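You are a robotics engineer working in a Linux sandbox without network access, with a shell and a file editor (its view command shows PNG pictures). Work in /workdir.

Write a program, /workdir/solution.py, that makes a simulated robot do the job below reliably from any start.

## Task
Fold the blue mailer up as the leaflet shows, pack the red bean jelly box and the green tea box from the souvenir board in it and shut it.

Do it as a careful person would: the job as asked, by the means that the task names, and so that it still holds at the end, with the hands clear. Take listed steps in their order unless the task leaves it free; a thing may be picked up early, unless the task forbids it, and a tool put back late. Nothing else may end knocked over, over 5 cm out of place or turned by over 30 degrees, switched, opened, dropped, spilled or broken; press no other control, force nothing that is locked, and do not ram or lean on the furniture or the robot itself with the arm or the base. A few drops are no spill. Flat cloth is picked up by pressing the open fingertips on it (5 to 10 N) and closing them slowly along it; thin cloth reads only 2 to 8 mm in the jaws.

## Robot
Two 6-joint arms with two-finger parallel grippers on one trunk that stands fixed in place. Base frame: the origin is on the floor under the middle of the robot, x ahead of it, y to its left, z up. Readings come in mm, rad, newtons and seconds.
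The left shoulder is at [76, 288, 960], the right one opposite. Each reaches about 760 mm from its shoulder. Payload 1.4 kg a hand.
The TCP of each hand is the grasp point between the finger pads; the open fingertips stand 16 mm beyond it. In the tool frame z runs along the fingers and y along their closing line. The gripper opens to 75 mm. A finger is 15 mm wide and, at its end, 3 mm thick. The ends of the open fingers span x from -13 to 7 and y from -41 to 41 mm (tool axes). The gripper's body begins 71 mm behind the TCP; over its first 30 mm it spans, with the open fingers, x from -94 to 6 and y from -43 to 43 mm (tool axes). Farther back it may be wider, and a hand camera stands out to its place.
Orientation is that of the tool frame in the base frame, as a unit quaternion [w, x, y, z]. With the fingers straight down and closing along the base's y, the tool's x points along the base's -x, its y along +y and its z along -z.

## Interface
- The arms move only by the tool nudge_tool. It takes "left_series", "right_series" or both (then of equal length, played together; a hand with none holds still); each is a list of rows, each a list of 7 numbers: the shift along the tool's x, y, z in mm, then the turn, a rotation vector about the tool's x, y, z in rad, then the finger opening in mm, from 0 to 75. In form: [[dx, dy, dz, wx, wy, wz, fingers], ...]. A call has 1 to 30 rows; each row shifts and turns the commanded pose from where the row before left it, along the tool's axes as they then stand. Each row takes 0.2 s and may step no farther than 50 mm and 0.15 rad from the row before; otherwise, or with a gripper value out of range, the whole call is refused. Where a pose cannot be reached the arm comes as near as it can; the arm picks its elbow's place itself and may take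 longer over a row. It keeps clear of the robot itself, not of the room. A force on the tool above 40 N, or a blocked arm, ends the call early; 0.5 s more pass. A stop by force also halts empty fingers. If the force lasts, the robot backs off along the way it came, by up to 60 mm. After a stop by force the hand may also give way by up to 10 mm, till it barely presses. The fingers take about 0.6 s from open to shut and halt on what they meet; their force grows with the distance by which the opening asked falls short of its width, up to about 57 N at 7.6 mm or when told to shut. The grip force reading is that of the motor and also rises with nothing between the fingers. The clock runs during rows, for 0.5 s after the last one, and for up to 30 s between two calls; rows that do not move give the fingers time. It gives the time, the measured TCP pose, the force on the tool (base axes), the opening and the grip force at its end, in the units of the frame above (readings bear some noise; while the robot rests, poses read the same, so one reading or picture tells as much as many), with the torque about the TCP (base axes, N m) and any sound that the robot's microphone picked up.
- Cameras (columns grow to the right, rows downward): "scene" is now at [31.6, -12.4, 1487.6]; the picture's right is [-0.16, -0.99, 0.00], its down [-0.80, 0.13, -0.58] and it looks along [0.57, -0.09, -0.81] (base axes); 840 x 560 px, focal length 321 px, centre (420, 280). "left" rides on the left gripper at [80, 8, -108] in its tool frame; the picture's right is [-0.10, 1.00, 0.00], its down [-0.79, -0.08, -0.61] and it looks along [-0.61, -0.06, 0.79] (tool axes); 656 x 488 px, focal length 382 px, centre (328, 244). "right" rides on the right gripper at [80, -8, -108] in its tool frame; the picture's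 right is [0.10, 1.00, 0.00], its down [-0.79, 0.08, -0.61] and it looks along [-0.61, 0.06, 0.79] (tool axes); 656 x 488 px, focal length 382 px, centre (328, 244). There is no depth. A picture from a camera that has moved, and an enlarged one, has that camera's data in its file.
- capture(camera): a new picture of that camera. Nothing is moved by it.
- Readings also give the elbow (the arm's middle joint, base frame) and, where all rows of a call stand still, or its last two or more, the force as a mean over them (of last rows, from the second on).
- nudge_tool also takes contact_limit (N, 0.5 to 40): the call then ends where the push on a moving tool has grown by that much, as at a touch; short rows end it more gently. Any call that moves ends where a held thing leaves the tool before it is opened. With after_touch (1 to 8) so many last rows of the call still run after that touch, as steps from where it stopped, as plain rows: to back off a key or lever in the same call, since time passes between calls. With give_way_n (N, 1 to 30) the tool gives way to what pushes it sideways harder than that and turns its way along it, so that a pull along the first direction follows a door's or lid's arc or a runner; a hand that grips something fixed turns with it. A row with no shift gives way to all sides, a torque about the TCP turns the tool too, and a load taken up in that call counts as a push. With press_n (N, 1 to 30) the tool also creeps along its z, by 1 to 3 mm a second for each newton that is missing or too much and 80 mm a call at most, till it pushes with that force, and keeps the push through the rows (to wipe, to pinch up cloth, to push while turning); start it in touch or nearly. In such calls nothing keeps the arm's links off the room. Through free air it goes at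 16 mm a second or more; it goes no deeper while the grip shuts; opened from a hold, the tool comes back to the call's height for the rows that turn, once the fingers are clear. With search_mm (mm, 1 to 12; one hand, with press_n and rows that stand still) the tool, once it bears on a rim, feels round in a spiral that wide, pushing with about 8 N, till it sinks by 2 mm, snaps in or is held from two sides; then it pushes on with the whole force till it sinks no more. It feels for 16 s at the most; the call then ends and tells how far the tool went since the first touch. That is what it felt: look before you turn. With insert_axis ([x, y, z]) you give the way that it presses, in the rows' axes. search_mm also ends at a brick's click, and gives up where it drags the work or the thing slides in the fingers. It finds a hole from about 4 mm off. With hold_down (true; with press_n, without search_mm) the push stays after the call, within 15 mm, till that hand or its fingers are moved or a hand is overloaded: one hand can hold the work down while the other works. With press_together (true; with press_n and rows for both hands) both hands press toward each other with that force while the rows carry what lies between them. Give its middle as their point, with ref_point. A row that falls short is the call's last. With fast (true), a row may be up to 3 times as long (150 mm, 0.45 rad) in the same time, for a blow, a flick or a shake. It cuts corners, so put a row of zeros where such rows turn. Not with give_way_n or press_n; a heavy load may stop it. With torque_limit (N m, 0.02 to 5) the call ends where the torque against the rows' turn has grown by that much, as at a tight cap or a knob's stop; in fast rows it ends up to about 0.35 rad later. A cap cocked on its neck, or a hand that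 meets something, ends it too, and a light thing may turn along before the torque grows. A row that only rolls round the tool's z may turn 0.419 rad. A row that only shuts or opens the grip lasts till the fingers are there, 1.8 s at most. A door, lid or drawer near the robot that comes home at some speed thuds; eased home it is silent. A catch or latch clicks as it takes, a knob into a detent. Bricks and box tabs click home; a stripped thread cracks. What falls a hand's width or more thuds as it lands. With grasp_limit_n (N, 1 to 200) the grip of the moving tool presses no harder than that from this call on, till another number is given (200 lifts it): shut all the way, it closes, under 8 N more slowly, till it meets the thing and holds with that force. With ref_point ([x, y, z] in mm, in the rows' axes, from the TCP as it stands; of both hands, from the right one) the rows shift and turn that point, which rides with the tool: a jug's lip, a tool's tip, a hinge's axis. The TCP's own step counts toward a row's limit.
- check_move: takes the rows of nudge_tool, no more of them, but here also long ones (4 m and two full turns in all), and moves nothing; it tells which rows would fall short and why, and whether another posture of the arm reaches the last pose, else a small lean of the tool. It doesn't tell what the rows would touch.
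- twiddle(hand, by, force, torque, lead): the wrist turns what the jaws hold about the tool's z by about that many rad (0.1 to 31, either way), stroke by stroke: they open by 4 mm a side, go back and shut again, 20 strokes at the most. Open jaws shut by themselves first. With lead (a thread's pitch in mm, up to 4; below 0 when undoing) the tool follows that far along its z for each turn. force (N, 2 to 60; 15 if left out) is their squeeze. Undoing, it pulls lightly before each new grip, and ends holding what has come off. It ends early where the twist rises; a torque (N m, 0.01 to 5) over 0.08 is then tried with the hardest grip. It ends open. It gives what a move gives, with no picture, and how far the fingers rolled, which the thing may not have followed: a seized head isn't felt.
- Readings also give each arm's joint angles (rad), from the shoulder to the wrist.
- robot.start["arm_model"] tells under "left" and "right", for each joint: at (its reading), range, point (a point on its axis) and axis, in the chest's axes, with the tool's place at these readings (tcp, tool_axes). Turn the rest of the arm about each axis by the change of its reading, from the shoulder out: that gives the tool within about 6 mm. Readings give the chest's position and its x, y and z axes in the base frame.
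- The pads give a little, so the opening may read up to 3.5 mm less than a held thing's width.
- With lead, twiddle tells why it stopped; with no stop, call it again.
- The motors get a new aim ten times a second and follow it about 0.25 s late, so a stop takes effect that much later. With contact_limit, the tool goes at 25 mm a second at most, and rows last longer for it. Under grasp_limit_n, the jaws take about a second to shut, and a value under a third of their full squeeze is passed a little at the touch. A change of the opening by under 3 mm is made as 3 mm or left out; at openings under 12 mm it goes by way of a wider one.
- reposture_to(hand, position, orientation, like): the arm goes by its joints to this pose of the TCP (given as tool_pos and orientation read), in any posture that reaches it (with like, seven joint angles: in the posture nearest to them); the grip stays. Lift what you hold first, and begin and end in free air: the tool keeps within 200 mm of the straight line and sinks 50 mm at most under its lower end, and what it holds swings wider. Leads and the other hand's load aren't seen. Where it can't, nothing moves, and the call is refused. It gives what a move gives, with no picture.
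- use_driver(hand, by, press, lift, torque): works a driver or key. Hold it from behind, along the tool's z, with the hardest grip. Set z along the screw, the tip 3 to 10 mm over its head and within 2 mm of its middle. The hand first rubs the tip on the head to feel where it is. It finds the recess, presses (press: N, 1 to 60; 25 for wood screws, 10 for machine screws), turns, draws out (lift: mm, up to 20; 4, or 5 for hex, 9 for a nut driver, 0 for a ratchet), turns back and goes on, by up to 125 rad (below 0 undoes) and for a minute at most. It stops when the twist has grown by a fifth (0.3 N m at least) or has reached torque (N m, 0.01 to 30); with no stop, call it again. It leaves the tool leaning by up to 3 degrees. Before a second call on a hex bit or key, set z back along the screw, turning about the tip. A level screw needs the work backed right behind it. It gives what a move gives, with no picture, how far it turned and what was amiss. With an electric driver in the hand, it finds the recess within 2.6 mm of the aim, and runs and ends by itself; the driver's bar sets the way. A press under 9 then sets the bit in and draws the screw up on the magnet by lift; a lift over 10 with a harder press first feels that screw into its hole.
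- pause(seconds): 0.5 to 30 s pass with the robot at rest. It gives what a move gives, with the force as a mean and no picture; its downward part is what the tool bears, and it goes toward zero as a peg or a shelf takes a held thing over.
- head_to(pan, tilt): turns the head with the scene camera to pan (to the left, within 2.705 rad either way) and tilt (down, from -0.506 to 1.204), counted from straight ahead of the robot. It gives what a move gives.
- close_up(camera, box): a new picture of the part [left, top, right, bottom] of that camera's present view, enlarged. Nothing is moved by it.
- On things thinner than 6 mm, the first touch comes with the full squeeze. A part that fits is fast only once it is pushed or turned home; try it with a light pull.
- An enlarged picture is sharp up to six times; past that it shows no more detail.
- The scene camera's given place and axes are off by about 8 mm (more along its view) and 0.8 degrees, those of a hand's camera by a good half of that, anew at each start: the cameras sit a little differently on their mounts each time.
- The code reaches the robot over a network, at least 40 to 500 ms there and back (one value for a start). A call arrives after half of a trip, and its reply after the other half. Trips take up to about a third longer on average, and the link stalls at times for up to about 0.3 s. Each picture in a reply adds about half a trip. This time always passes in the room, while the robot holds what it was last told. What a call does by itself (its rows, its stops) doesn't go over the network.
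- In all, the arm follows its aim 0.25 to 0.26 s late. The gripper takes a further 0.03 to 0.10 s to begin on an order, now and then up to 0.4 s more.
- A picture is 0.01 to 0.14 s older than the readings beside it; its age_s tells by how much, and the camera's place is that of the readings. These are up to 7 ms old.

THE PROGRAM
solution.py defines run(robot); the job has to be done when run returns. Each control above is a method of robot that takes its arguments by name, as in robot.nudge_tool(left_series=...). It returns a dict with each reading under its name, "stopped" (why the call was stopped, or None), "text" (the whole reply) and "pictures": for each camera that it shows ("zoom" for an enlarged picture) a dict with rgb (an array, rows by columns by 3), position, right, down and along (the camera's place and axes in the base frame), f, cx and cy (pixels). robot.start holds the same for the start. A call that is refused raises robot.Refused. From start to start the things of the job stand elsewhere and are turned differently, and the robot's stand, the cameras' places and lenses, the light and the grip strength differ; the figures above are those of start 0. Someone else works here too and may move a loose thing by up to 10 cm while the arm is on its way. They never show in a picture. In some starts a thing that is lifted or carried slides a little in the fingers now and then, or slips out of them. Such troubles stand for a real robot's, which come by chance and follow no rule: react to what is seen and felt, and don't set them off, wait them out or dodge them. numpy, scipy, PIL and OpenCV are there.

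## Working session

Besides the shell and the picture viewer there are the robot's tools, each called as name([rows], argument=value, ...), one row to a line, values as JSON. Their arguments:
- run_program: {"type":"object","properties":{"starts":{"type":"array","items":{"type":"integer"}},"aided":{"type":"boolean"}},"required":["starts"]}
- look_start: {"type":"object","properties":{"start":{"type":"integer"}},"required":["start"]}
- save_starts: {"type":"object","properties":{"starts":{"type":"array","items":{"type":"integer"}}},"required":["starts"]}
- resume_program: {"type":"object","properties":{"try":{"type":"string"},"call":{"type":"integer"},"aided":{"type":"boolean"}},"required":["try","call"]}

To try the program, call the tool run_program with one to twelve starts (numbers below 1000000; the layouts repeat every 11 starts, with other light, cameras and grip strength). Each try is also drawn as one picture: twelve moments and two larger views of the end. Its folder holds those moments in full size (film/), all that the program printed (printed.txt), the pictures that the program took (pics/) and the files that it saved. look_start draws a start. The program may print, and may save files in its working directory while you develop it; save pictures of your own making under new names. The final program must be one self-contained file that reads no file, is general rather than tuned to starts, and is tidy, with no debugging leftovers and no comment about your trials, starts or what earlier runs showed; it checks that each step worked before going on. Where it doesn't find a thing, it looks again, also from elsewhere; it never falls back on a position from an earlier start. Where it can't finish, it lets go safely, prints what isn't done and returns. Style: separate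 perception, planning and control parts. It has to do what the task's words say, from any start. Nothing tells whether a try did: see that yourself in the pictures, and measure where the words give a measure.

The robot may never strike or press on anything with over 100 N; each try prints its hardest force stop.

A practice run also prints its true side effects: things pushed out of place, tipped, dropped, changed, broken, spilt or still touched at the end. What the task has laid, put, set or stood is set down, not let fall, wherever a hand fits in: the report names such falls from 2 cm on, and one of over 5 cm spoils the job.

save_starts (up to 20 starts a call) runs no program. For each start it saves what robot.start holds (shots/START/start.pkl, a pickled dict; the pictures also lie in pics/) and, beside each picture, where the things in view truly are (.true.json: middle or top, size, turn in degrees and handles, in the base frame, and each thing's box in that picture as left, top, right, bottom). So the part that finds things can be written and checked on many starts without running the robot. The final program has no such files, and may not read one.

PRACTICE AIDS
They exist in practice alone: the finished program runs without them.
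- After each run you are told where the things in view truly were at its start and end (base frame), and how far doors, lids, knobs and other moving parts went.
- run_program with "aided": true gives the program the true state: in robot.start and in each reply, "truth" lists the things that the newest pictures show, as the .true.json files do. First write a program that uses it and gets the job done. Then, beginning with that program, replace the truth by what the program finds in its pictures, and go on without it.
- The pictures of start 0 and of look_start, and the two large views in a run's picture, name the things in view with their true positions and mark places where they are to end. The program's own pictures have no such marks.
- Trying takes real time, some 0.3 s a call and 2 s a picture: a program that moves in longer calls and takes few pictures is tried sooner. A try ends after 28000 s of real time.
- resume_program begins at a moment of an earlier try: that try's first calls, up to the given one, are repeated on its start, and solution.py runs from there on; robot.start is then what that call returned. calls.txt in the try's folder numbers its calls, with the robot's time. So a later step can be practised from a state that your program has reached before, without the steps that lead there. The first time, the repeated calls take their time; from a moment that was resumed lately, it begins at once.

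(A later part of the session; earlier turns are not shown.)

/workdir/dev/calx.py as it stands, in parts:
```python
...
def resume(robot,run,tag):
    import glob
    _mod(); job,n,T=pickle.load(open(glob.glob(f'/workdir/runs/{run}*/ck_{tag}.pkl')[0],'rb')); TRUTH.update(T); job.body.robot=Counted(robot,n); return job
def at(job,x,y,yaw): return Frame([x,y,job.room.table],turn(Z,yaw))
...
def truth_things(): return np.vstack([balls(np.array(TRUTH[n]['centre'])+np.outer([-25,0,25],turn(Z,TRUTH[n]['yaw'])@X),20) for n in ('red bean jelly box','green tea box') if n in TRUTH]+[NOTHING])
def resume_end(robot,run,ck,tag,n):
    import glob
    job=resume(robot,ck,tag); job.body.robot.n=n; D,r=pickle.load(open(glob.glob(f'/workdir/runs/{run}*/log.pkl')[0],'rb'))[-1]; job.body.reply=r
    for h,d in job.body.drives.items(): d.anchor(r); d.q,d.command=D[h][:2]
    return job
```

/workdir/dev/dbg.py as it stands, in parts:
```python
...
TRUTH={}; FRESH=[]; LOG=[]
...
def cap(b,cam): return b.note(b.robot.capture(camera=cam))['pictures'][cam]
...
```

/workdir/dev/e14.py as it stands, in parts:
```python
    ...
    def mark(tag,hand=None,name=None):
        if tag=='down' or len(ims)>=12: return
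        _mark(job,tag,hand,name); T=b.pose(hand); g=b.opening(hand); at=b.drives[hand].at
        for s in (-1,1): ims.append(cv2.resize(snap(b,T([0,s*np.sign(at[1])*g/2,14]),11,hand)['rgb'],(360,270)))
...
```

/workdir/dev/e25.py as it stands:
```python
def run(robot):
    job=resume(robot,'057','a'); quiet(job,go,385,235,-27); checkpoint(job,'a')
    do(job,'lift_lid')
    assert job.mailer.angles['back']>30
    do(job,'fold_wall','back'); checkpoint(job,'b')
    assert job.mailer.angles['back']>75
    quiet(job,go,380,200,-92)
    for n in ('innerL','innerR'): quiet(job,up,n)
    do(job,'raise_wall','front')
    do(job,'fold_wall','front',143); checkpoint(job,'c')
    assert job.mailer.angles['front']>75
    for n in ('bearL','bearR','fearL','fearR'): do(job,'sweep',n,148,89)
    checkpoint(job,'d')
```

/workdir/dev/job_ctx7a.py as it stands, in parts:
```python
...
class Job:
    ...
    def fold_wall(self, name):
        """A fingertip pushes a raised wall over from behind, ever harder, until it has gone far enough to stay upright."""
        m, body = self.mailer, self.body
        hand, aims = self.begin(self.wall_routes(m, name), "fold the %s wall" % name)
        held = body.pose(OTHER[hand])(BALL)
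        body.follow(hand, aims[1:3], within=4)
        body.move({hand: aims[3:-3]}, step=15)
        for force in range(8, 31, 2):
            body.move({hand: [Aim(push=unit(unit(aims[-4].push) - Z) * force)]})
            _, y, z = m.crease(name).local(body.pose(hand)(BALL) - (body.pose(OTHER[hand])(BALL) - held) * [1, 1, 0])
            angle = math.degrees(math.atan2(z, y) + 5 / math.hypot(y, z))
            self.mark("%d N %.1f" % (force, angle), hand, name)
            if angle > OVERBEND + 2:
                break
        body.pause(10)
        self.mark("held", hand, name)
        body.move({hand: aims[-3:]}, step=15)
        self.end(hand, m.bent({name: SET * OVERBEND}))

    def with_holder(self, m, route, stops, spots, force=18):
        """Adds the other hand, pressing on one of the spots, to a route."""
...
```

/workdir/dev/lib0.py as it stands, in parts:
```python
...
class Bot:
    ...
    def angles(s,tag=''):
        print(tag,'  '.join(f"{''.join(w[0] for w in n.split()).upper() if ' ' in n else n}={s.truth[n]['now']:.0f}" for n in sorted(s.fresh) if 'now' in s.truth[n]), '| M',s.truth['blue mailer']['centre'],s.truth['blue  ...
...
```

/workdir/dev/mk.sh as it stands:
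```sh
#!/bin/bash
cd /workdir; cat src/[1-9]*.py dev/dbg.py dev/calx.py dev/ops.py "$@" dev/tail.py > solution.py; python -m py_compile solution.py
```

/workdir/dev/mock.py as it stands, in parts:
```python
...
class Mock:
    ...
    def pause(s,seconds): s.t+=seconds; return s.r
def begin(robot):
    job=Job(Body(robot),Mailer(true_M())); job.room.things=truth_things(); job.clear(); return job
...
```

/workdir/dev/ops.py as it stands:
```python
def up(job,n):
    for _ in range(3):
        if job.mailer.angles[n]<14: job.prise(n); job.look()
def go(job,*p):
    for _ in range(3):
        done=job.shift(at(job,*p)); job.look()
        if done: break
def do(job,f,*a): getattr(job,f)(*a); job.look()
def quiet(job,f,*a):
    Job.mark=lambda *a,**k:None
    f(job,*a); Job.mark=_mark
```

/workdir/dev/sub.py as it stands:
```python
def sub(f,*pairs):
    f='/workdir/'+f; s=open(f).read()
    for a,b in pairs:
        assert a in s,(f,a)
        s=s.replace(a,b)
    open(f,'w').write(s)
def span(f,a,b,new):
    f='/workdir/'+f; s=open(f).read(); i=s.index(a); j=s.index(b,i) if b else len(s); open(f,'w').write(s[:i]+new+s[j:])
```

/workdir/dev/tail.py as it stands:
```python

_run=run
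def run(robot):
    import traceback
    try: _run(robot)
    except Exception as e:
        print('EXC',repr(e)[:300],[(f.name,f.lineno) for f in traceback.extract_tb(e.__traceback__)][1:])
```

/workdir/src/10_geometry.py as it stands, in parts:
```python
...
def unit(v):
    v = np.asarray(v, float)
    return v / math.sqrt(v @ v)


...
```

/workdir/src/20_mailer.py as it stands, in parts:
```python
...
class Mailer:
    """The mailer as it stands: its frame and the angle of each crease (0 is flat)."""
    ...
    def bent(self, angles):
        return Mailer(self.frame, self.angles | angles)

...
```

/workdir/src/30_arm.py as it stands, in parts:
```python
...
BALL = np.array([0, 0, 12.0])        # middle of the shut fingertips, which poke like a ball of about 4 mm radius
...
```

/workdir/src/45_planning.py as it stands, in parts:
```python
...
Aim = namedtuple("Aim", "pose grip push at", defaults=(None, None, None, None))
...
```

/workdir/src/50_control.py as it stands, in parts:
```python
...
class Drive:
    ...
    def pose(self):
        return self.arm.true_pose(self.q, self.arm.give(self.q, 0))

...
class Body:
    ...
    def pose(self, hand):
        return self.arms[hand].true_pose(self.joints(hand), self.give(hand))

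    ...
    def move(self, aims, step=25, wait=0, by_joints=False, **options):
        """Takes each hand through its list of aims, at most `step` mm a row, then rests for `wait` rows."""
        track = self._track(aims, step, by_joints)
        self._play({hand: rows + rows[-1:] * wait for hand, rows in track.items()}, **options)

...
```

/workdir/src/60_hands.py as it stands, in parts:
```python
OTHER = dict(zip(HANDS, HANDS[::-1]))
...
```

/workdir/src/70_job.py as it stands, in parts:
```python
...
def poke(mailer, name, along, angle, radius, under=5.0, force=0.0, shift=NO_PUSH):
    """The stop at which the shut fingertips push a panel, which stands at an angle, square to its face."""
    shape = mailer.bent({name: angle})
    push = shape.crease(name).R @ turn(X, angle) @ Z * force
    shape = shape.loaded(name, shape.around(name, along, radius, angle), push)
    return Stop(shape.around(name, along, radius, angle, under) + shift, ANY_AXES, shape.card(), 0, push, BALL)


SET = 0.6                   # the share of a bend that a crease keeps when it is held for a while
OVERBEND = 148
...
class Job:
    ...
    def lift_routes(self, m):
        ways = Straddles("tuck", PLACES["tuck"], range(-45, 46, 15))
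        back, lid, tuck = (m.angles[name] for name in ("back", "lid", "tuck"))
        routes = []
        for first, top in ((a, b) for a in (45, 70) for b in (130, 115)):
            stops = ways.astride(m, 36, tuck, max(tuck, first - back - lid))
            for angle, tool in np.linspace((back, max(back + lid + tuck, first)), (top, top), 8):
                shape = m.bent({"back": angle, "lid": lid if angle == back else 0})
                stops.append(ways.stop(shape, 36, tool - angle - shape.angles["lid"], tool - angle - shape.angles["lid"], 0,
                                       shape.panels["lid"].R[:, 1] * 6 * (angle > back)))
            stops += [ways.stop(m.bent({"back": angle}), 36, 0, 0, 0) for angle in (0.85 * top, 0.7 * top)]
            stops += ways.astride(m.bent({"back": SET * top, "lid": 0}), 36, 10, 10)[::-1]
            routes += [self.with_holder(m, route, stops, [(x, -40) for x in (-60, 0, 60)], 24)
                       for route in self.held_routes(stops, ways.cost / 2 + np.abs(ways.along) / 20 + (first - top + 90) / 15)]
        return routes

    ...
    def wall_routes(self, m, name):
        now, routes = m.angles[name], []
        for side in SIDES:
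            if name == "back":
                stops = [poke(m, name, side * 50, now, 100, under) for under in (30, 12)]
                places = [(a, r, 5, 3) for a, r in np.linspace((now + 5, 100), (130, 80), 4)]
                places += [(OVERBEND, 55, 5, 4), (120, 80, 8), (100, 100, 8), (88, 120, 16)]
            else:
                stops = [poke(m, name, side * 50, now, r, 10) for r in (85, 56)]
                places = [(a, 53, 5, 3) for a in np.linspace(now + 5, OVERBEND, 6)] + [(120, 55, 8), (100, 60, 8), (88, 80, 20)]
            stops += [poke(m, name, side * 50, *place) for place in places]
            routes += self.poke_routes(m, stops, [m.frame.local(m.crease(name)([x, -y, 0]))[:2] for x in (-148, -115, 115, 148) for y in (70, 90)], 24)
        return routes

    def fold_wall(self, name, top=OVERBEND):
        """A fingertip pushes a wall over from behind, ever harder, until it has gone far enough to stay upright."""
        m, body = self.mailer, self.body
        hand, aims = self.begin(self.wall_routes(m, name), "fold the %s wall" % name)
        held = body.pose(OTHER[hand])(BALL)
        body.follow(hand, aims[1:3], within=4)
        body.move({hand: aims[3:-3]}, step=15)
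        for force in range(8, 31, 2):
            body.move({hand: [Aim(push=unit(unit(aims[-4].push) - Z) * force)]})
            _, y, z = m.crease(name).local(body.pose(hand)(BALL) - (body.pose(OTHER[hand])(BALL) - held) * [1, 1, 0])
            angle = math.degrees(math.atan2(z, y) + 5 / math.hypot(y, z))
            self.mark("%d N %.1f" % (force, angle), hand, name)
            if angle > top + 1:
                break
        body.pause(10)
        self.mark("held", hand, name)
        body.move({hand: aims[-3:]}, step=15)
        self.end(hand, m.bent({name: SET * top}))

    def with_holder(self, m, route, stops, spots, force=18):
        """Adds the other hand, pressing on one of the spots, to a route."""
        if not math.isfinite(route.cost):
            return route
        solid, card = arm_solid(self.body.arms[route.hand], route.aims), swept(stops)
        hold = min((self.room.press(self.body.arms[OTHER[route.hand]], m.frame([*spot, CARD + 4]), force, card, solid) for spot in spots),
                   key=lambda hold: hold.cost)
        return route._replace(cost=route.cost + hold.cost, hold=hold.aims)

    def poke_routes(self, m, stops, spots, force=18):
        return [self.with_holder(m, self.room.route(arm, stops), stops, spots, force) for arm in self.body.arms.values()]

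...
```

resume_program(try="057_start10", call=54, aided=true)

```text
start 10: the program ran to its end; ended at 307 s after 70 calls; force stops 0; side effects: parcel right side is still touched; parcel left inner is still touched; parcel does not stay where it was left; picture: runs/058_start10/film.png
truly, at the start (base frame, mm): blue mailer middle [426.0, 267.0, 747.0], turned -61.0 degrees; red bean jelly box middle [577.0, -98.0, 762.0], turned 8.0 degrees; blue mailer inside top [430.0, 269.0, 748.0], turned -61.0 degrees; green tea box middle [564.0, -5.0, 761.0], turned 8.0 degrees; blue mailer front wall middle [349.0, 224.0, 747.0], turned to 0.0 degrees (shut 90.0, open 0.0); blue mailer left front ear middle [294.0, 325.0, 747.0], turned to -0.0 degrees (shut 90.0, open 0.0); blue mailer left outer wall middle [365.0, 377.0, 747.0], turned to -0.0 degrees (shut 90.0, open 0.0); blue mailer right front ear middle [406.0, 124.0, 747.0], turned to -0.0 degrees (shut 90.0, open 0.0); blue mailer left wall top middle [347.0, 409.0, 747.0], turned to 0.0 degrees (shut 90.0, open 0.0); blue mailer left inner wall middle [330.0, 439.0, 747.0], turned to 0.0 degrees (shut 90.0, open 0.0); blue mailer right outer wall middle [488.0, 157.0, 747.0], turned to -0.0 degrees (shut 90.0, open 0.0); blue mailer back wall middle [504.0, 311.0, 747.0], turned to -0.0 degrees (shut 90.0, open 0.0); blue mailer left back ear middle [447.0, 411.0, 747.0], turned to 0.0 degrees (shut 90.0, open 0.0); blue mailer right wall top middle [505.0, 126.0, 747.0], turned to 0.0 degrees (shut 90.0, open 0.0); blue mailer right back ear middle [559.0, 210.0, 747.0], turned to 0.0 degrees (shut 90.0, open 0.0); blue mailer right inner wall middle [523.0, 95.0, 747.0], turned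 to 0.0 degrees (shut 90.0, open 0.0)
truly, at the end (base frame, mm): blue mailer middle [265.0, -366.0, 892.0], turned -71.0 degrees; red bean jelly box middle [577.0, -98.0, 762.0], turned 8.0 degrees; blue mailer inside top [269.0, -366.0, 890.0], turned -71.0 degrees; green tea box middle [565.0, -8.0, 761.0], turned 5.0 degrees; blue mailer right wall top middle [308.0, -502.0, 968.0], turned to 0.6 degrees (shut 90.0, open 0.0); blue mailer right front ear middle [238.0, -445.0, 1009.0], turned to 0.0 degrees (shut 90.0, open 0.0); blue mailer right outer wall middle [299.0, -471.0, 952.0], turned to -4.7 degrees (shut 90.0, open 0.0); blue mailer right inner wall middle [317.0, -532.0, 983.0], turned to 0.0 degrees (shut 90.0, open 0.0); blue mailer right back ear middle [368.0, -451.0, 919.0], turned to -19.2 degrees (shut 90.0, open 0.0); blue mailer front wall middle [204.0, -350.0, 953.0], turned to 18.7 degrees (shut 90.0, open 0.0); blue mailer right lid wing middle [426.0, -397.0, 960.0], turned to 0.3 degrees (shut 90.0, open 0.0); blue mailer back wall middle [332.0, -355.0, 870.0], turned to 77.1 degrees (shut 90.0, open 0.0); blue mailer lid middle [395.0, -310.0, 908.0], turned to 0.7 degrees (shut 90.0, open 0.0); blue mailer left front ear middle [172.0, -256.0, 896.0], turned to 0.0 degrees (shut 90.0, open 0.0); blue mailer tuck flap middle [450.0, -265.0, 951.0], turned to 17.3 degrees (shut 90.0, open 0.0); blue mailer left outer wall middle [228.0, -262.0, 830.0], turned to 0.5 degrees (shut 90.0, open 0.0)
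truly, parts that move: blue mailer front wall turns from 90 (shut) to 0 (open) degrees: 0 at the start, 0 to 39.2 on the way, 18.7 at the end; blue mailer left front ear turns from 90 (shut) to 0 (open) degrees: -0 at the start, -0 to -0 on the way, 0 at the end; blue mailer left outer wall turns from 90 (shut) to 0 (open) degrees: -0 at the start, -0.1 to 0.5 on the way, 0.5 at the end; blue mailer right front ear turns from 90 (shut) to 0 (open) degrees: -0 at the start, -0 to -0 on the way, 0 at the end; blue mailer left wall top turns from 90 (shut) to 0 (open) degrees: 0 at the start, 0 to 0.3 on the way, 0.3 at the end; blue mailer left inner wall turns from 90 (shut) to 0 (open) degrees: 0 at the start, 0 to 0.1 on the way, 0.1 at the end; blue mailer right outer wall turns from 90 (shut) to 0 (open) degrees: -0 at the start, -4.8 to 1.7 on the way, -4.7 at the end; blue mailer back wall turns from 90 (shut) to 0 (open) degrees: -0 at the start, -0 to 150.4 on the way, 77.1 at the end
LOOK  front=19 tuck=21 x=391 y=241 yaw=-28
CK a 66
taken [[  7.1 249.9  42.6] g3/14] tuck=68
half [[  6.2 163.7 194.7] g3/13] back=35 lid=11 outerR=2 tilt=8 tuck=44
up [[  8.1 -78.8 173.3] g3/13] back=124 lid=6 tilt=0 tuck=4
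held [[  7.8 -78.5 172.6] g3/13] y=243
LOOK  back=68 front=19 tuck=17 x=389 y=242 yaw=-28
8 N 137.6 [[-41.8  14.5  44. ] g0/43] back=139 bearL=-7 bearR=-7 lid=1 outerR=-0 y=244
10 N 139.0 [[-42.3  14.2  42.4] g0/43] bearL=-9 bearR=-9
12 N 140.6 [[-42.5  13.2  41.1] g0/43] back=142 bearL=-12 bearR=-12
14 N 142.3 [[-42.8  11.9  39.8] g0/42] back=143 bearL=-15 bearR=-15
16 N 143.8 [[-43.1  11.6  38.1] g0/43] bearL=-18 bearR=-18
18 N 145.0 [[-43.4  11.5  36.7] g0/43] back=146 bearL=-21 bearR=-21
20 N 147.4 [[-43.4   9.7  35.1] g0/43] back=147 bearL=-25 bearR=-25
22 N 149.1 [[-44.4   8.7  33.7] g0/43] bearL=-28 bearR=-28
held [[-45.1   7.3  32. ] g0/42] back=150 bearL=-37 bearR=-38
LOOK  back=77 bearL=-18 bearR=-19 front=19 tilt=53 tuck=17 x=265 y=-366 yaw=-70
CK b 124
EXC Trouble('no way was found to move the mailer') [('run', 1476), ('quiet', 1469), ('go', 1464), ('shift', 1170), ('cheapest', 1028)]
```

View /workdir/runs/058_start10/film.png

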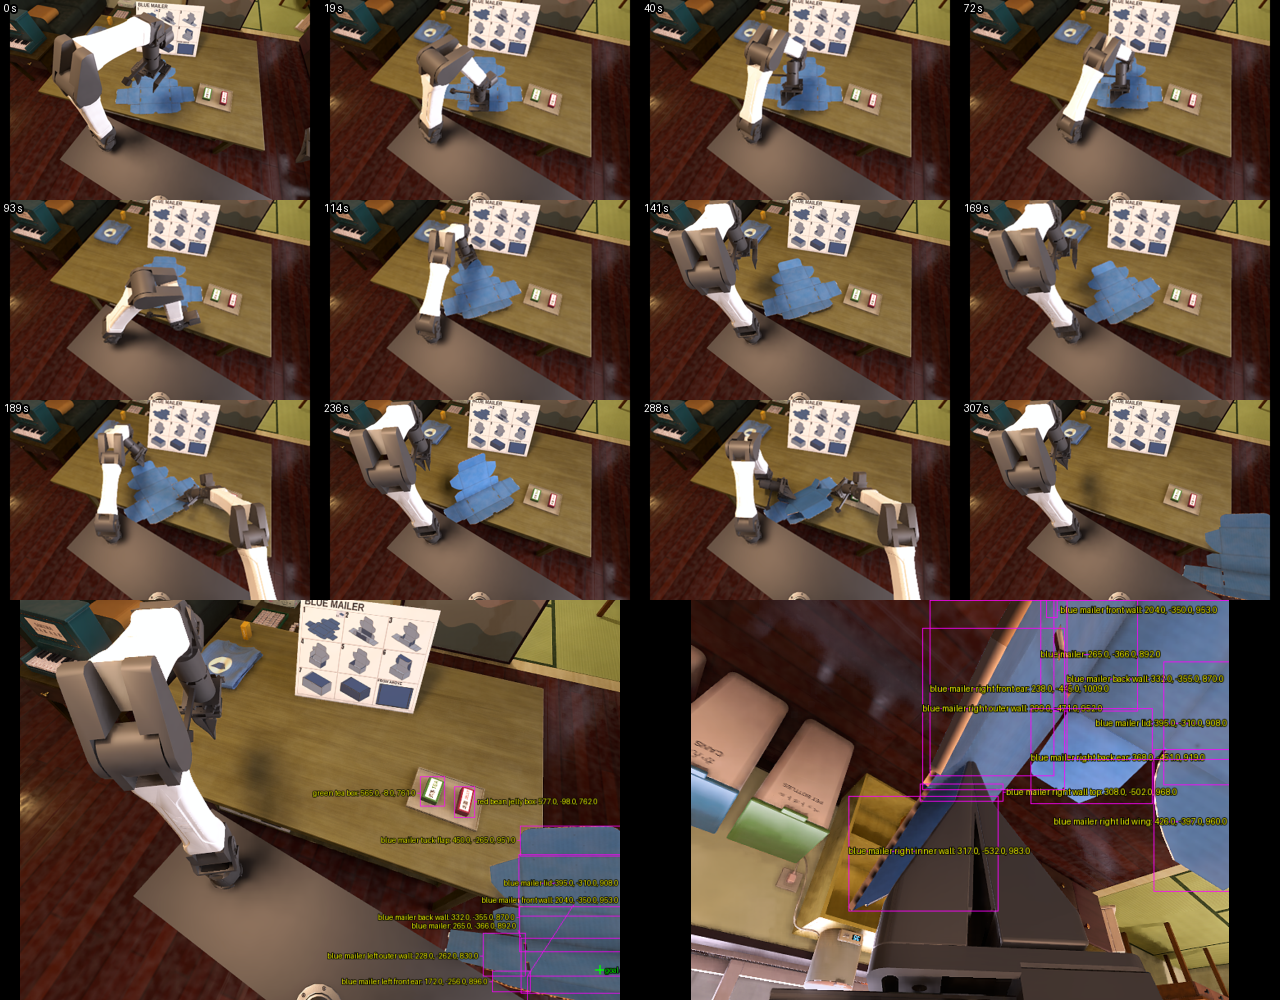

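```bash
cd /workdir && cat dev/lg.py; tail -14 runs/058_start10/calls.txt | cut -c1-200; ls runs/058_start10/pics | tail -5; cat dev/last.sh dev/mont.py
```

```text
exec(open('/workdir/dev/off.py').read())
import sys,os
R=sorted(glob.glob('/workdir/runs/*'))[-1] if sys.argv[1]=='-' else glob.glob(f'/workdir/runs/{sys.argv[1]}*')[0]
n=R.rsplit('start',1)[1].split('_')[0]; f=[f for f in (f'{R}/cal_{n}.pkl',f'/workdir/dev/cal_{n}.pkl') if os.path.exists(f)][0]
for h,e in pickle.load(open(f,'rb')).items(): ARMS[h].set_errors(e)
h={'l':'left','r':'right'}[sys.argv[2]]; M=mk(*map(float,sys.argv[3].split(','))).frame; a=ARMS[h]
L=pickle.load(open(R+'/log.pkl','rb'))
for k,(D,r) in list(enumerate(L))[eval('np.s_['+sys.argv[4]+']')]:
    q,c,push=D[h]; j=a.joints(r); P=lambda q,hd=0: M.local(a.true_pose(q,a.give(q,hd))(TIP))
    print(k,'aim',P(q),'cmd',P(c),'is',P(j,np.tanh((c-j)/.003)),'F',np.array(r[h+'_force'])@M.R,'dq',np.degrees(c-j),r[h+'_grip_width'])
111 272.4 s nudge_tool
112 272.9 s capture
113 274.3 s nudge_tool
114 274.7 s capture
115 276.1 s nudge_tool
116 276.5 s capture
117 287.8 s pause
118 288.2 s capture
119 291.9 s nudge_tool
120 293.7 s nudge_tool
121 296.6 s nudge_tool
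122 300.1 s nudge_tool
123 306.1 s nudge_tool
124 306.6 s capture
145_left.png
148_left.json
148_left.png
155_scene.json
155_scene.png
#!/bin/bash
# montage of the last run's pictures: last.sh cols width pattern
cd /workdir; R=$(ls -d runs/* | sort -V | tail -1); python3 dev/mont.py ${1:-2} ${2:-700} $(ls $R/pics/*.png | grep -v 000_ | grep -E "${3:-zoom}" | tail -${4:-12})
import sys, numpy as np, glob
from PIL import Image, ImageDraw
def mont(files,out,cols=2,w=840):
    ims=[]
    for f in files:
        im=Image.open(f).convert('RGB'); im.thumbnail((w,int(w*0.7))) if im.width>w or im.height>w*0.7 else None
        t=Image.new('RGB',(w,int(w*0.68))); t.paste(im,(0,0)); ImageDraw.Draw(t).text((3,3),f.split('/')[-1],fill=(255,255,0)); ims.append(np.array(t))
    while len(ims)%cols: ims.append(ims[0]*0)
    Image.fromarray(np.vstack([np.hstack(ims[i:i+cols]) for i in range(0,len(ims),cols)])).save(out)
if __name__=='__main__':
    mont(sys.argv[3:],'/workdir/tmp/m.png',int(sys.argv[1]),int(sys.argv[2]))
```

```bash
cd /workdir && ls runs/058_start10/film; python dev/lg.py 058 r 389,243,-28 -30: | cut -c1-170 | awk 'NR%3==1 || NR>23'; python - <<'E'
from PIL import Image
import glob
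f=sorted(glob.glob('/workdir/runs/058_start10/film/*'))
print(f[-3:])
im=Image.open('/workdir/runs/058_start10/film.png').crop((860,700,1100,900)).resize((720,600),Image.LANCZOS); im.save('/workdir/tmp/m.png')
E
```

```text
00_0s.png
01_19s.png
02_40s.png
03_72s.png
04_93s.png
05_114s.png
06_141s.png
07_169s.png
08_189s.png
09_236s.png
10_288s.png
11_307s.png
24 aim [ 61.3 -39.5   7.4] cmd [  55.8 -127.4 -123.4] is [ 59.7 -42.5   1.1] F [ 1.9 -2.6 21.8] dq [  0.6   8.3   3.9   6.2 -12.4  -2.7] 0.0
27 aim [ 70.3 -56.6  30.3] cmd [ 71.8 -59.6  34.2] is [ 64.6 -61.9  18.1] F [ 2.1  6.3 -2.6] dq [-0.9 -1.6  0.8 -1.   1.7 -0.4] 0.0
30 aim [148.1 -31.3   7.9] cmd [ 119.8 -132.2 -148.5] is [145.7 -36.6  -2.4] F [ 2.5 -6.7 25.6] dq [ 0.5 10.6  3.2  8.4 -9.  -3.3] 0.0
33 aim [148.1 -31.3   7.9] cmd [ 119.8 -132.2 -148.5] is [145.5 -37.   -3.3] F [ 0.5 -5.8 25.4] dq [ 0.6 10.4  3.2  8.7 -9.5 -3.3] 0.0
36 aim [148.1 -31.3   7.9] cmd [ 119.8 -132.2 -148.5] is [145.7 -36.7  -3.1] F [ 0.1 -5.4 25.5] dq [ 0.6 10.4  3.2  8.8 -9.5 -3.3] 0.0
39 aim [148.1 -31.3   7.9] cmd [ 119.8 -132.2 -148.5] is [145.5 -36.4  -2.7] F [ 0.4 -6.1 25.3] dq [ 0.6 10.4  3.2  9.  -9.6 -3.3] 0.0
42 aim [148.1 -31.3   7.9] cmd [ 119.8 -132.2 -148.5] is [145.3 -36.4  -2.6] F [ 0.8 -6.2 24.7] dq [ 0.6 10.4  3.2  9.  -9.7 -3.3] 0.0
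45 aim [148.1 -31.3   7.9] cmd [ 119.8 -132.2 -148.5] is [145.3 -36.4  -3.1] F [ 0.6 -5.4 24.7] dq [ 0.6 10.3  3.2  9.  -9.7 -3.3] 0.0
47 aim [148.1 -31.3   7.9] cmd [ 119.8 -132.2 -148.5] is [145.3 -36.4  -3.1] F [ 0.2 -5.5 25.4] dq [ 0.6 10.3  3.2  9.  -9.7 -3.3] 0.0
48 aim [148.1 -31.3   7.9] cmd [ 119.8 -132.2 -148.5] is [145.5 -36.1  -2.8] F [ 1.2 -5.  24.8] dq [ 0.6 10.3  3.2  9.1 -9.7 -3.3] 0.0
49 aim [148.1 -31.3   7.9] cmd [ 119.8 -132.2 -148.5] is [146.4 -36.5  -2.6] F [ 0.  -4.7 25.2] dq [ 0.7 10.3  3.2  9.1 -9.8 -3.3] 0.0
50 aim [148.1 -31.3   7.9] cmd [ 119.8 -132.2 -148.5] is [145.2 -36.1  -2.6] F [ 1.2 -5.2 24.9] dq [ 0.6 10.3  3.2  9.1 -9.8 -3.3] 0.0
51 aim [153.  -53.8  27.1] cmd [155.6 -54.7  32.4] is [148.1 -56.3  19. ] F [ 5.5 11.1 -4.2] dq [-0.9 -1.   0.6 -1.6  1.7  0.6] 0.0
52 aim [153.  -53.8  27.1] cmd [155.6 -54.7  32.4] is [147.7 -57.7  17.2] F [ 2.8  5.9 -3.6] dq [-0.9 -1.   0.3 -1.6  1.8  0.6] 0.0
53 aim [ 247.5 -693.7  225.6] cmd [ 242.1 -696.3  226.4] is [ 244.9 -692.8  245.2] F [5.6 0.1 1.9] dq [-1.6  3.2  0.7  0.   2.  -2.6] 0.0
['/workdir/runs/058_start10/film/09_236s.png', '/workdir/runs/058_start10/film/10_288s.png', '/workdir/runs/058_start10/film/11_307s.png']
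```

View /workdir/tmp/m.png

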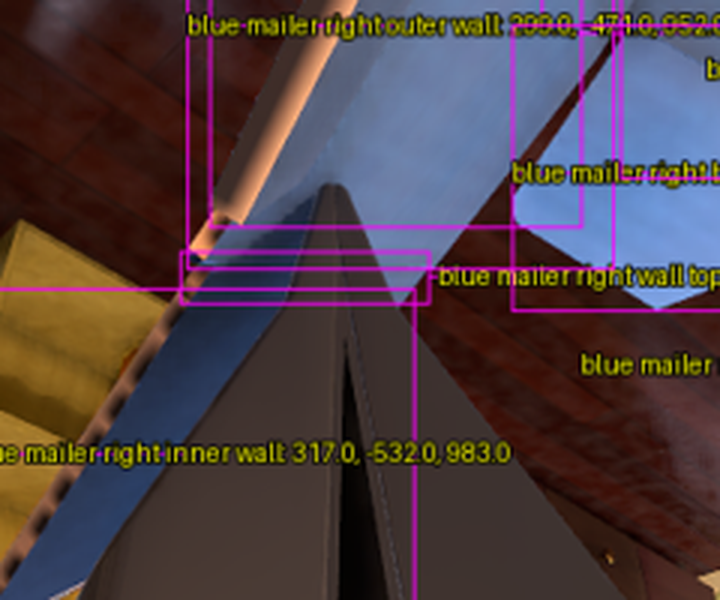

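```bash
cd /workdir
python - <<'E'
exec(open('/workdir/dev/sub.py').read())
sub('src/70_job.py',('for x in (-60, 0, 60)], 24)','for x in (-60, 0, 60)], 15)'),('for y in (70, 90)], 24)','for y in (70, 90)])'),('force=18','force=12'),
('def fold_wall(self, name, top=OVERBEND):','def fold_wall(self, name, force=14):'),('m.bent({name: SET * top}))\n\n    def with_h','m.bent({name: SET * OVERBEND}))\n\n    def with_h'),
('        held = body.pose(OTHER[hand])(BALL)\n',''))
span('src/70_job.py','        for force in range(8, 31, 2):','        body.pause(10)','''        body.move({hand: [Aim(push=unit(unit(aims[-4].push) - Z) * force)]})
        self.mark("pressed", hand, name)
''')
E
sed -i "s/job=resume(robot,'057','a').*/job=resume(robot,'058','a')/; s/'front',143/'front',10/" dev/e25.py
OMP_NUM_THREADS=1 python dev/mock.py dev/e25.py 10 && dev/mk.sh dev/e25.py
```

```text
start 10 [lift the lid: l4] [fold the back wall: l-0] [move the mailer: l6] [raise the innerL: l5] [raise the innerR: l5] [raise the front: l14] [fold the front wall: l-0] [fold the flap bearL: l1] [fold the flap bearR: r1] [fold the flap fearL: l-0] [fold the flap fearR: r1] ok 253 calls 520s cpu 11
```

resume_program(try="058_start10", call=66, aided=true)

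```text
start 10: the program ran to its end; ended at 486 s after 116 calls; force stops 0; side effects: none; picture: runs/059_start10/film.png
truly, at the start (base frame, mm): blue mailer middle [426.0, 267.0, 747.0], turned -61.0 degrees; red bean jelly box middle [577.0, -98.0, 762.0], turned 8.0 degrees; blue mailer inside top [430.0, 269.0, 748.0], turned -61.0 degrees; green tea box middle [564.0, -5.0, 761.0], turned 8.0 degrees; blue mailer front wall middle [349.0, 224.0, 747.0], turned to 0.0 degrees (shut 90.0, open 0.0); blue mailer left front ear middle [294.0, 325.0, 747.0], turned to -0.0 degrees (shut 90.0, open 0.0); blue mailer left outer wall middle [365.0, 377.0, 747.0], turned to -0.0 degrees (shut 90.0, open 0.0); blue mailer right front ear middle [406.0, 124.0, 747.0], turned to -0.0 degrees (shut 90.0, open 0.0); blue mailer left wall top middle [347.0, 409.0, 747.0], turned to 0.0 degrees (shut 90.0, open 0.0); blue mailer left inner wall middle [330.0, 439.0, 747.0], turned to 0.0 degrees (shut 90.0, open 0.0); blue mailer right outer wall middle [488.0, 157.0, 747.0], turned to -0.0 degrees (shut 90.0, open 0.0); blue mailer back wall middle [504.0, 311.0, 747.0], turned to -0.0 degrees (shut 90.0, open 0.0); blue mailer left back ear middle [447.0, 411.0, 747.0], turned to 0.0 degrees (shut 90.0, open 0.0); blue mailer right wall top middle [505.0, 126.0, 747.0], turned to 0.0 degrees (shut 90.0, open 0.0); blue mailer right back ear middle [559.0, 210.0, 747.0], turned to 0.0 degrees (shut 90.0, open 0.0); blue mailer right inner wall middle [523.0, 95.0, 747.0], turned to 0.0 degrees (shut 90.0, open 0.0)
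truly, at the end (base frame, mm): blue mailer middle [436.0, 204.0, 747.0], turned -105.0 degrees; red bean jelly box middle [574.0, -123.0, 762.0], turned 23.0 degrees; blue mailer inside top [440.0, 203.0, 748.0], turned -105.0 degrees; green tea box middle [539.0, -36.0, 761.0], turned 22.0 degrees; blue mailer left front ear middle [394.0, 334.0, 772.0], turned to -0.0 degrees (shut 90.0, open 0.0); blue mailer left inner wall middle [486.0, 393.0, 755.0], turned to 14.8 degrees (shut 90.0, open 0.0); blue mailer left wall top middle [478.0, 360.0, 747.0], turned to 0.4 degrees (shut 90.0, open 0.0); blue mailer left outer wall middle [468.0, 325.0, 747.0], turned to 0.0 degrees (shut 90.0, open 0.0); blue mailer front wall middle [364.0, 223.0, 773.0], turned to 55.3 degrees (shut 90.0, open 0.0); blue mailer left lid wing middle [542.0, 285.0, 864.0], turned to 0.2 degrees (shut 90.0, open 0.0); blue mailer left back ear middle [529.0, 298.0, 777.0], turned to -6.4 degrees (shut 90.0, open 0.0); blue mailer tuck flap middle [522.0, 181.0, 947.0], turned to 18.6 degrees (shut 90.0, open 0.0); blue mailer lid middle [515.0, 183.0, 864.0], turned to 0.6 degrees (shut 90.0, open 0.0); blue mailer back wall middle [497.0, 187.0, 779.0], turned to 77.7 degrees (shut 90.0, open 0.0); blue mailer right front ear middle [335.0, 111.0, 773.0], turned to 0.1 degrees (shut 90.0, open 0.0)
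truly, parts that move: blue mailer front wall turns from 90 (shut) to 0 (open) degrees: 0 at the start, 0 to 96.7 on the way, 55.3 at the end; blue mailer left front ear turns from 90 (shut) to 0 (open) degrees: -0 at the start, -0 to -0 on the way, -0 at the end; blue mailer left outer wall turns from 90 (shut) to 0 (open) degrees: -0 at the start, -0.1 to 0.4 on the way, 0 at the end; blue mailer right front ear turns from 90 (shut) to 0 (open) degrees: -0 at the start, -0 to 0.2 on the way, 0.1 at the end; blue mailer left wall top turns from 90 (shut) to 0 (open) degrees: 0 at the start, -0.1 to 8.1 on the way, 0.4 at the end; blue mailer left inner wall turns from 90 (shut) to 0 (open) degrees: 0 at the start, -0.1 to 39.8 on the way, 14.8 at the end; blue mailer right outer wall turns from 90 (shut) to 0 (open) degrees: -0 at the start, -0.1 to 4 on the way, -0 at the end; blue mailer back wall turns from 90 (shut) to 0 (open) degrees: -0 at the start, -0 to 144.4 on the way, 77.7 at the end
taken [[  8.3 250.7  48.2] g2/56] front=19 tuck=71 x=393 y=244 yaw=-29
half [[  5.1 171.5 205.6] g2/55] back=18 lid=12 outerR=4 tilt=18 tuck=52 x=391
up [[  5.6 -75.1 180. ] g2/56] back=121 lid=6 outerR=1 tilt=0 tuck=5 yaw=-26
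held [[  5.6 -75.3 179.7] g2/56] 
LOOK  back=67 front=19 tuck=19 x=392 y=245 yaw=-27
pressed [[-44.9  11.1  40.6] g0/43] back=142 bearL=-10 bearR=-10 lid=1
held [[-45.1   9.3  38.6] g0/43] back=144 bearL=-18 bearR=-18
LOOK  back=85 bearL=-6 bearR=-6 front=19 tuck=19 x=391 y=244 yaw=-27
CK b 109
LOOK  back=79 bearL=-6 front=34 tuck=19 x=403 y=199 yaw=-94
LOOK  back=79 bearL=-6 front=34 innerL=15 tuck=19 x=403 y=198 yaw=-94
LOOK  back=78 bearL=-6 front=34 innerL=15 tuck=19 x=400 y=205 yaw=-95
turned [[-52.9 -49.9  47.4] g3/10] front=97 x=402 y=203
LOOK  back=78 bearL=-6 front=55 innerL=15 tuck=19 x=407 y=201 yaw=-95
pressed [[-53.1 -32.2  12.3] g0/43] front=78 innerR=15 x=436 y=204 yaw=-105
held [[-53.1 -32.2  12.3] g0/43] 
LOOK  back=78 bearL=-6 front=55 innerL=15 tuck=19 x=436 y=204 yaw=-105
CK c 182
EXC AssertionError() [('run', 1474)]
```

```bash
cd /workdir && sed -n 108,126p runs/059_start10/calls.txt | tr '\n' ';'; ls runs/059_start10/film; cat > dev/e26.py <<'E'
def run(robot):
    job=resume(robot,'059','b'); b=job.body; o=b._play
    def p(track,**k):
        n=max(map(len,track.values()))
        for i in range(0,n,6):
            o({h:t[i:i+6] for h,t in track.items()},**k); h=list(track)[0]
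            cap(b,'scene'); t=TRUTH['blue mailer']; print(b.robot.n,h[0],'back' if 'back wall' in FRESH else '-',TRUTH['back wall']['now'],TRUTH['front wall']['now'],t['centre'],t['yaw'],t.get('tilt'))
    b._play=p
    quiet(job,go,380,200,-92)
E
dev/mk.sh dev/e26.py
```

```text
108 289.3 s nudge_tool;109 289.8 s capture;110 297.0 s nudge_tool;111 298.1 s nudge_tool;112 300.1 s nudge_tool;113 301.2 s nudge_tool;114 302.9 s nudge_tool;115 304.4 s nudge_tool;116 306.1 s nudge_tool;117 311.9 s nudge_tool;118 314.8 s nudge_tool;119 316.6 s nudge_tool;120 321.6 s nudge_tool;121 322.0 s capture;122 325.1 s nudge_tool;123 326.5 s nudge_tool;124 327.6 s nudge_tool;125 328.8 s nudge_tool;126 329.9 s nudge_tool;00_141s.png
01_159s.png
02_178s.png
03_205s.png
04_229s.png
05_272s.png
06_290s.png
07_341s.png
08_379s.png
09_418s.png
10_475s.png
11_486s.png
```

resume_program(try="059_start10", call=109, aided=true)

```text
start 10: the program ran to its end; ended at 346 s after 43 calls; force stops 0; side effects: none; picture: runs/060_start10/film.png
truly, at the start (base frame, mm): blue mailer middle [426.0, 267.0, 747.0], turned -61.0 degrees; red bean jelly box middle [577.0, -98.0, 762.0], turned 8.0 degrees; blue mailer inside top [430.0, 269.0, 748.0], turned -61.0 degrees; green tea box middle [564.0, -5.0, 761.0], turned 8.0 degrees; blue mailer front wall middle [349.0, 224.0, 747.0], turned to 0.0 degrees (shut 90.0, open 0.0); blue mailer left front ear middle [294.0, 325.0, 747.0], turned to -0.0 degrees (shut 90.0, open 0.0); blue mailer left outer wall middle [365.0, 377.0, 747.0], turned to -0.0 degrees (shut 90.0, open 0.0); blue mailer right front ear middle [406.0, 124.0, 747.0], turned to -0.0 degrees (shut 90.0, open 0.0); blue mailer left wall top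 middle [347.0, 409.0, 747.0], turned to 0.0 degrees (shut 90.0, open 0.0); blue mailer left inner wall middle [330.0, 439.0, 747.0], turned to 0.0 degrees (shut 90.0, open 0.0); blue mailer right outer wall middle [488.0, 157.0, 747.0], turned to -0.0 degrees (shut 90.0, open 0.0); blue mailer back wall middle [504.0, 311.0, 747.0], turned to -0.0 degrees (shut 90.0, open 0.0); blue mailer left back ear middle [447.0, 411.0, 747.0], turned to 0.0 degrees (shut 90.0, open 0.0); blue mailer right wall top middle [505.0, 126.0, 747.0], turned to 0.0 degrees (shut 90.0, open 0.0); blue mailer right back ear middle [559.0, 210.0, 747.0], turned to 0.0 degrees (shut 90.0, open 0.0); blue mailer right inner wall middle [523.0, 95.0, 747.0], turned to 0.0 degrees (shut 90.0, open 0.0)
truly, at the end (base frame, mm): blue mailer middle [394.0, 202.0, 747.0], turned -91.0 degrees; red bean jelly box middle [574.0, -121.0, 762.0], turned 22.0 degrees; blue mailer inside top [398.0, 202.0, 748.0], turned -91.0 degrees; green tea box middle [539.0, -34.0, 761.0], turned 22.0 degrees; blue mailer left front ear middle [314.0, 318.0, 766.0], turned to -0.0 degrees (shut 90.0, open 0.0); blue mailer left inner wall middle [396.0, 399.0, 747.0], turned to -0.1 degrees (shut 90.0, open 0.0); blue mailer left lid wing middle [472.0, 307.0, 865.0], turned to 0.2 degrees (shut 90.0, open 0.0); blue mailer left wall top middle [396.0, 364.0, 747.0], turned to -0.1 degrees (shut 90.0, open 0.0); blue mailer left outer wall middle [395.0, 328.0, 747.0], turned to 0.1 degrees (shut 90.0, open 0.0); blue mailer left back ear middle [460.0, 316.0, 777.0], turned to -6.5 degrees (shut 90.0, open 0.0); blue mailer tuck flap middle [475.0, 201.0, 948.0], turned to 18.6 degrees (shut 90.0, open 0.0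); blue mailer front wall middle [312.0, 203.0, 767.0], turned to 37.7 degrees (shut 90.0, open 0.0); blue mailer lid middle [471.0, 201.0, 865.0], turned to 0.8 degrees (shut 90.0, open 0.0); blue mailer back wall middle [456.0, 202.0, 779.0], turned to 79.6 degrees (shut 90.0, open 0.0); blue mailer right lid wing middle [470.0, 95.0, 865.0], turned to 0.3 degrees (shut 90.0, open 0.0)
truly, parts that move: blue mailer front wall turns from 90 (shut) to 0 (open) degrees: 0 at the start, 0 to 84.7 on the way, 37.7 at the end; blue mailer left front ear turns from 90 (shut) to 0 (open) degrees: -0 at the start, -0 to -0 on the way, -0 at the end; blue mailer left outer wall turns from 90 (shut) to 0 (open) degrees: -0 at the start, -0 to 0.4 on the way, 0.1 at the end; blue mailer right front ear turns from 90 (shut) to 0 (open) degrees: -0 at the start, -0 to 0.2 on the way, 0.2 at the end; blue mailer left wall top turns from 90 (shut) to 0 (open) degrees: 0 at the start, -0.1 to 0 on the way, -0.1 at the end; blue mailer left inner wall turns from 90 (shut) to 0 (open) degrees: 0 at the start, -0.1 to 0 on the way, -0.1 at the end; blue mailer right outer wall turns from 90 (shut) to 0 (open) degrees: -0 at the start, -0 to 4 on the way, 0.4 at the end; blue mailer back wall turns from 90 (shut) to 0 (open) degrees: -0 at the start, -0 to 144.4 on the way, 79.6 at the end
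111 l back 85.1 18.9 [391.0, 244.0, 747.0] -27.0 0
113 l back 85.1 18.9 [391.0, 244.0, 747.0] -27.0 0
115 l back 85.1 18.9 [391.0, 244.0, 747.0] -27.0 0
117 l back 85.1 18.9 [391.0, 244.0, 747.0] -27.0 0
119 l back 85.1 18.9 [391.0, 244.0, 747.0] -27.0 0
121 l back 85.1 18.9 [391.0, 244.0, 747.0] -27.0 0
123 l back 85.1 18.9 [391.0, 244.0, 747.0] -27.0 0
125 l back 85.1 18.9 [391.0, 244.0, 747.0] -27.0 0
127 l back 83.8 35.5 [396.0, 249.0, 748.0] -29.0 1
129 l back 83.4 38.5 [396.0, 251.0, 747.0] -29.0 0
131 l back 82.2 48.3 [393.0, 245.0, 748.0] -43.0 2
133 l back 81.4 58.7 [392.0, 238.0, 749.0] -58.0 2
135 l back 81.0 71.4 [390.0, 227.0, 748.0] -73.0 1
137 l back 80.9 84.7 [389.0, 204.0, 747.0] -91.0 0
139 l back 79.6 37.7 [394.0, 202.0, 747.0] -91.0 0
141 l back 79.6 37.7 [394.0, 202.0, 747.0] -91.0 0
143 l back 79.6 37.7 [394.0, 202.0, 747.0] -91.0 0
145 l back 79.6 37.7 [394.0, 202.0, 747.0] -91.0 0
147 l back 79.6 37.7 [394.0, 202.0, 747.0] -91.0 0
149 l back 79.6 37.7 [394.0, 202.0, 747.0] -91.0 0
151 l back 79.6 37.7 [394.0, 202.0, 747.0] -91.0 0
LOOK  back=80 bearL=-6 front=38 tuck=19 x=394 y=202 yaw=-91
```

```bash
cd /workdir && tail -1 runs/060_start10/calls.txt; cat > dev/e26.py <<'E'
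def run(robot):
    job=resume_end(robot,'060','059','b',152); b=job.body; job.look(); job.room.things=truth_things()
    if job.mailer.angles['back']>84: job.mailer=Mailer(at(job,394,202,-91),job.mailer.angles|dict(back=80))
    m=job.mailer; A=[80,80,88,95,102,110,120,128,135]
    st=[poke(m,'back',-60,a,115,u,2*(u<6)) for a,u in zip(A,[30,12]+[5]*7)]
    h,aims=job.begin(job.poke_routes(m,st,[(148,-30),(115,-30)]),'x')
    def rd():
        cap(b,'scene'); return TRUTH['back wall']['now'] if 'back wall' in FRESH else (cap(b,h),TRUTH['back wall']['now'])[1],TRUTH['lid']['now']
    b.move({h:aims[1:2]})
    for top,hold,step in ((3,0,5),(5,0,5),(5,10,5),(8,0,5),(8,10,5),(8,0,45)):
        b.move({h:aims[2:top+1]},step=8); p=rd()
        if hold: b.pause(hold)
        b.move({h:aims[top-1::-1] if step<40 else aims[:1]},step=step); r=rd(); b.pause(8)
        print(A[top],hold,step,'peak',p,'rest',r,rd())
E
OMP_NUM_THREADS=1 python dev/mock.py dev/e26.py 10 | tail -2; dev/mk.sh dev/e26.py
```

```text
152 345.9 s capture
135 0 45 peak (85.1, 1.1) rest (85.1, 1.1) (85.1, 1.1)
ok 176 calls 147s cpu 1
```

resume_program(try="060_start10", call=152, aided=true)

```text
start 10: the program ran to its end; ended at 520 s after 51 calls; force stops 0; side effects: parcel right side is still touched; picture: runs/061_start10/film.png
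truly, at the start (base frame, mm): blue mailer middle [426.0, 267.0, 747.0], turned -61.0 degrees; red bean jelly box middle [577.0, -98.0, 762.0], turned 8.0 degrees; blue mailer inside top [430.0, 269.0, 748.0], turned -61.0 degrees; green tea box middle [564.0, -5.0, 761.0], turned 8.0 degrees; blue mailer front wall middle [349.0, 224.0, 747.0], turned to 0.0 degrees (shut 90.0, open 0.0); blue mailer left front ear middle [294.0, 325.0, 747.0], turned to -0.0 degrees (shut 90.0, open 0.0); blue mailer left outer wall middle [365.0, 377.0, 747.0], turned to -0.0 degrees (shut 90.0, open 0.0); blue mailer right front ear middle [406.0, 124.0, 747.0], turned to -0.0 degrees (shut 90.0, open 0.0); blue mailer left wall top middle [347.0, 409.0, 747.0], turned to 0.0 degrees (shut 90.0, open 0.0); blue mailer left inner wall middle [330.0, 439.0, 747.0], turned to 0.0 degrees (shut 90.0, open 0.0); blue mailer right outer wall middle [488.0, 157.0, 747.0], turned to -0.0 degrees (shut 90.0, open 0.0); blue mailer back wall middle [504.0, 311.0, 747.0], turned to -0.0 degrees (shut 90.0, open 0.0); blue mailer left back ear middle [447.0, 411.0, 747.0], turned to 0.0 degrees (shut 90.0, open 0.0); blue mailer right wall top middle [505.0, 126.0, 747.0], turned to 0.0 degrees (shut 90.0, open 0.0); blue mailer right back ear middle [559.0, 210.0, 747.0], turned to 0.0 degrees (shut 90.0, open 0.0); blue mailer right inner wall middle [523.0, 95.0, 747.0], turned to 0.0 degrees (shut 90.0, open 0.0)
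truly, at the end (base frame, mm): blue mailer middle [393.0, 203.0, 747.0], turned -91.0 degrees; red bean jelly box middle [574.0, -121.0, 762.0], turned 22.0 degrees; blue mailer inside top [397.0, 203.0, 748.0], turned -91.0 degrees; green tea box middle [539.0, -34.0, 761.0], turned 22.0 degrees; blue mailer right wall top middle [392.0, 41.0, 747.0], turned to 0.4 degrees (shut 90.0, open 0.0); blue mailer right outer wall middle [392.0, 77.0, 747.0], turned to -0.0 degrees (shut 90.0, open 0.0); blue mailer right inner wall middle [392.0, 6.0, 747.0], turned to -0.0 degrees (shut 90.0, open 0.0); blue mailer left lid wing middle [460.0, 309.0, 867.0], turned to 0.2 degrees (shut 90.0, open 0.0); blue mailer right front ear middle [311.0, 89.0, 766.0], turned to 0.1 degrees (shut 90.0, open 0.0); blue mailer lid middle [459.0, 203.0, 867.0], turned to 1.4 degrees (shut 90.0, open 0.0); blue mailer right back ear middle [454.0, 88.0, 778.0], turned to -6.5 degrees (shut 90.0, open 0.0); blue mailer left back ear middle [457.0, 318.0, 778.0], turned to -6.5 degrees (shut 90.0, open 0.0); blue mailer tuck flap middle [454.0, 203.0, 949.0], turned to 18.6 degrees (shut 90.0, open 0.0); blue mailer back wall middle [453.0, 203.0, 779.0], turned to 85.2 degrees (shut 90.0, open 0.0); blue mailer right lid wing middle [458.0, 97.0, 867.0], turned to 0.3 degrees (shut 90.0, open 0.0); blue mailer front wall middle [311.0, 204.0, 767.0], turned to 37.7 degrees (shut 90.0, open 0.0)
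truly, parts that move: blue mailer front wall turns from 90 (shut) to 0 (open) degrees: 0 at the start, 0 to 84.7 on the way, 37.7 at the end; blue mailer left front ear turns from 90 (shut) to 0 (open) degrees: -0 at the start, -0 to -0 on the way, -0 at the end; blue mailer left outer wall turns from 90 (shut) to 0 (open) degrees: -0 at the start, -0 to 0.1 on the way, 0.1 at the end; blue mailer right front ear turns from 90 (shut) to 0 (open) degrees: -0 at the start, -0 to 0.2 on the way, 0.1 at the end; blue mailer left wall top turns from 90 (shut) to 0 (open) degrees: 0 at the start, -0.1 to 0 on the way, -0.1 at the end; blue mailer left inner wall turns from 90 (shut) to 0 (open) degrees: 0 at the start, -0.1 to 0 on the way, -0.1 at the end; blue mailer right outer wall turns from 90 (shut) to 0 (open) degrees: -0 at the start, -0 to 0.7 on the way, -0 at the end; blue mailer back wall turns from 90 (shut) to 0 (open) degrees: -0 at the start, -0 to 137.7 on the way, 85.2 at the end
LOOK  back=80 bearL=-6 front=38 tuck=19 x=394 y=202 yaw=-91
95 0 5 peak (98.6, 0.8) rest (85.1, 0.8) (85.1, 0.8)
110 0 5 peak (114.3, 0.8) rest (85.1, 0.8) (85.1, 0.8)
110 10 5 peak (114.2, 0.8) rest (85.1, 0.8) (85.1, 0.8)
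135 0 5 peak (137.7, 3.7) rest (85.2, 1.5) (85.2, 1.5)
135 10 5 peak (137.6, 3.7) rest (85.2, 1.5) (85.2, 1.5)
135 0 45 peak (137.5, 3.7) rest (85.2, 1.4) (85.2, 1.4)
```

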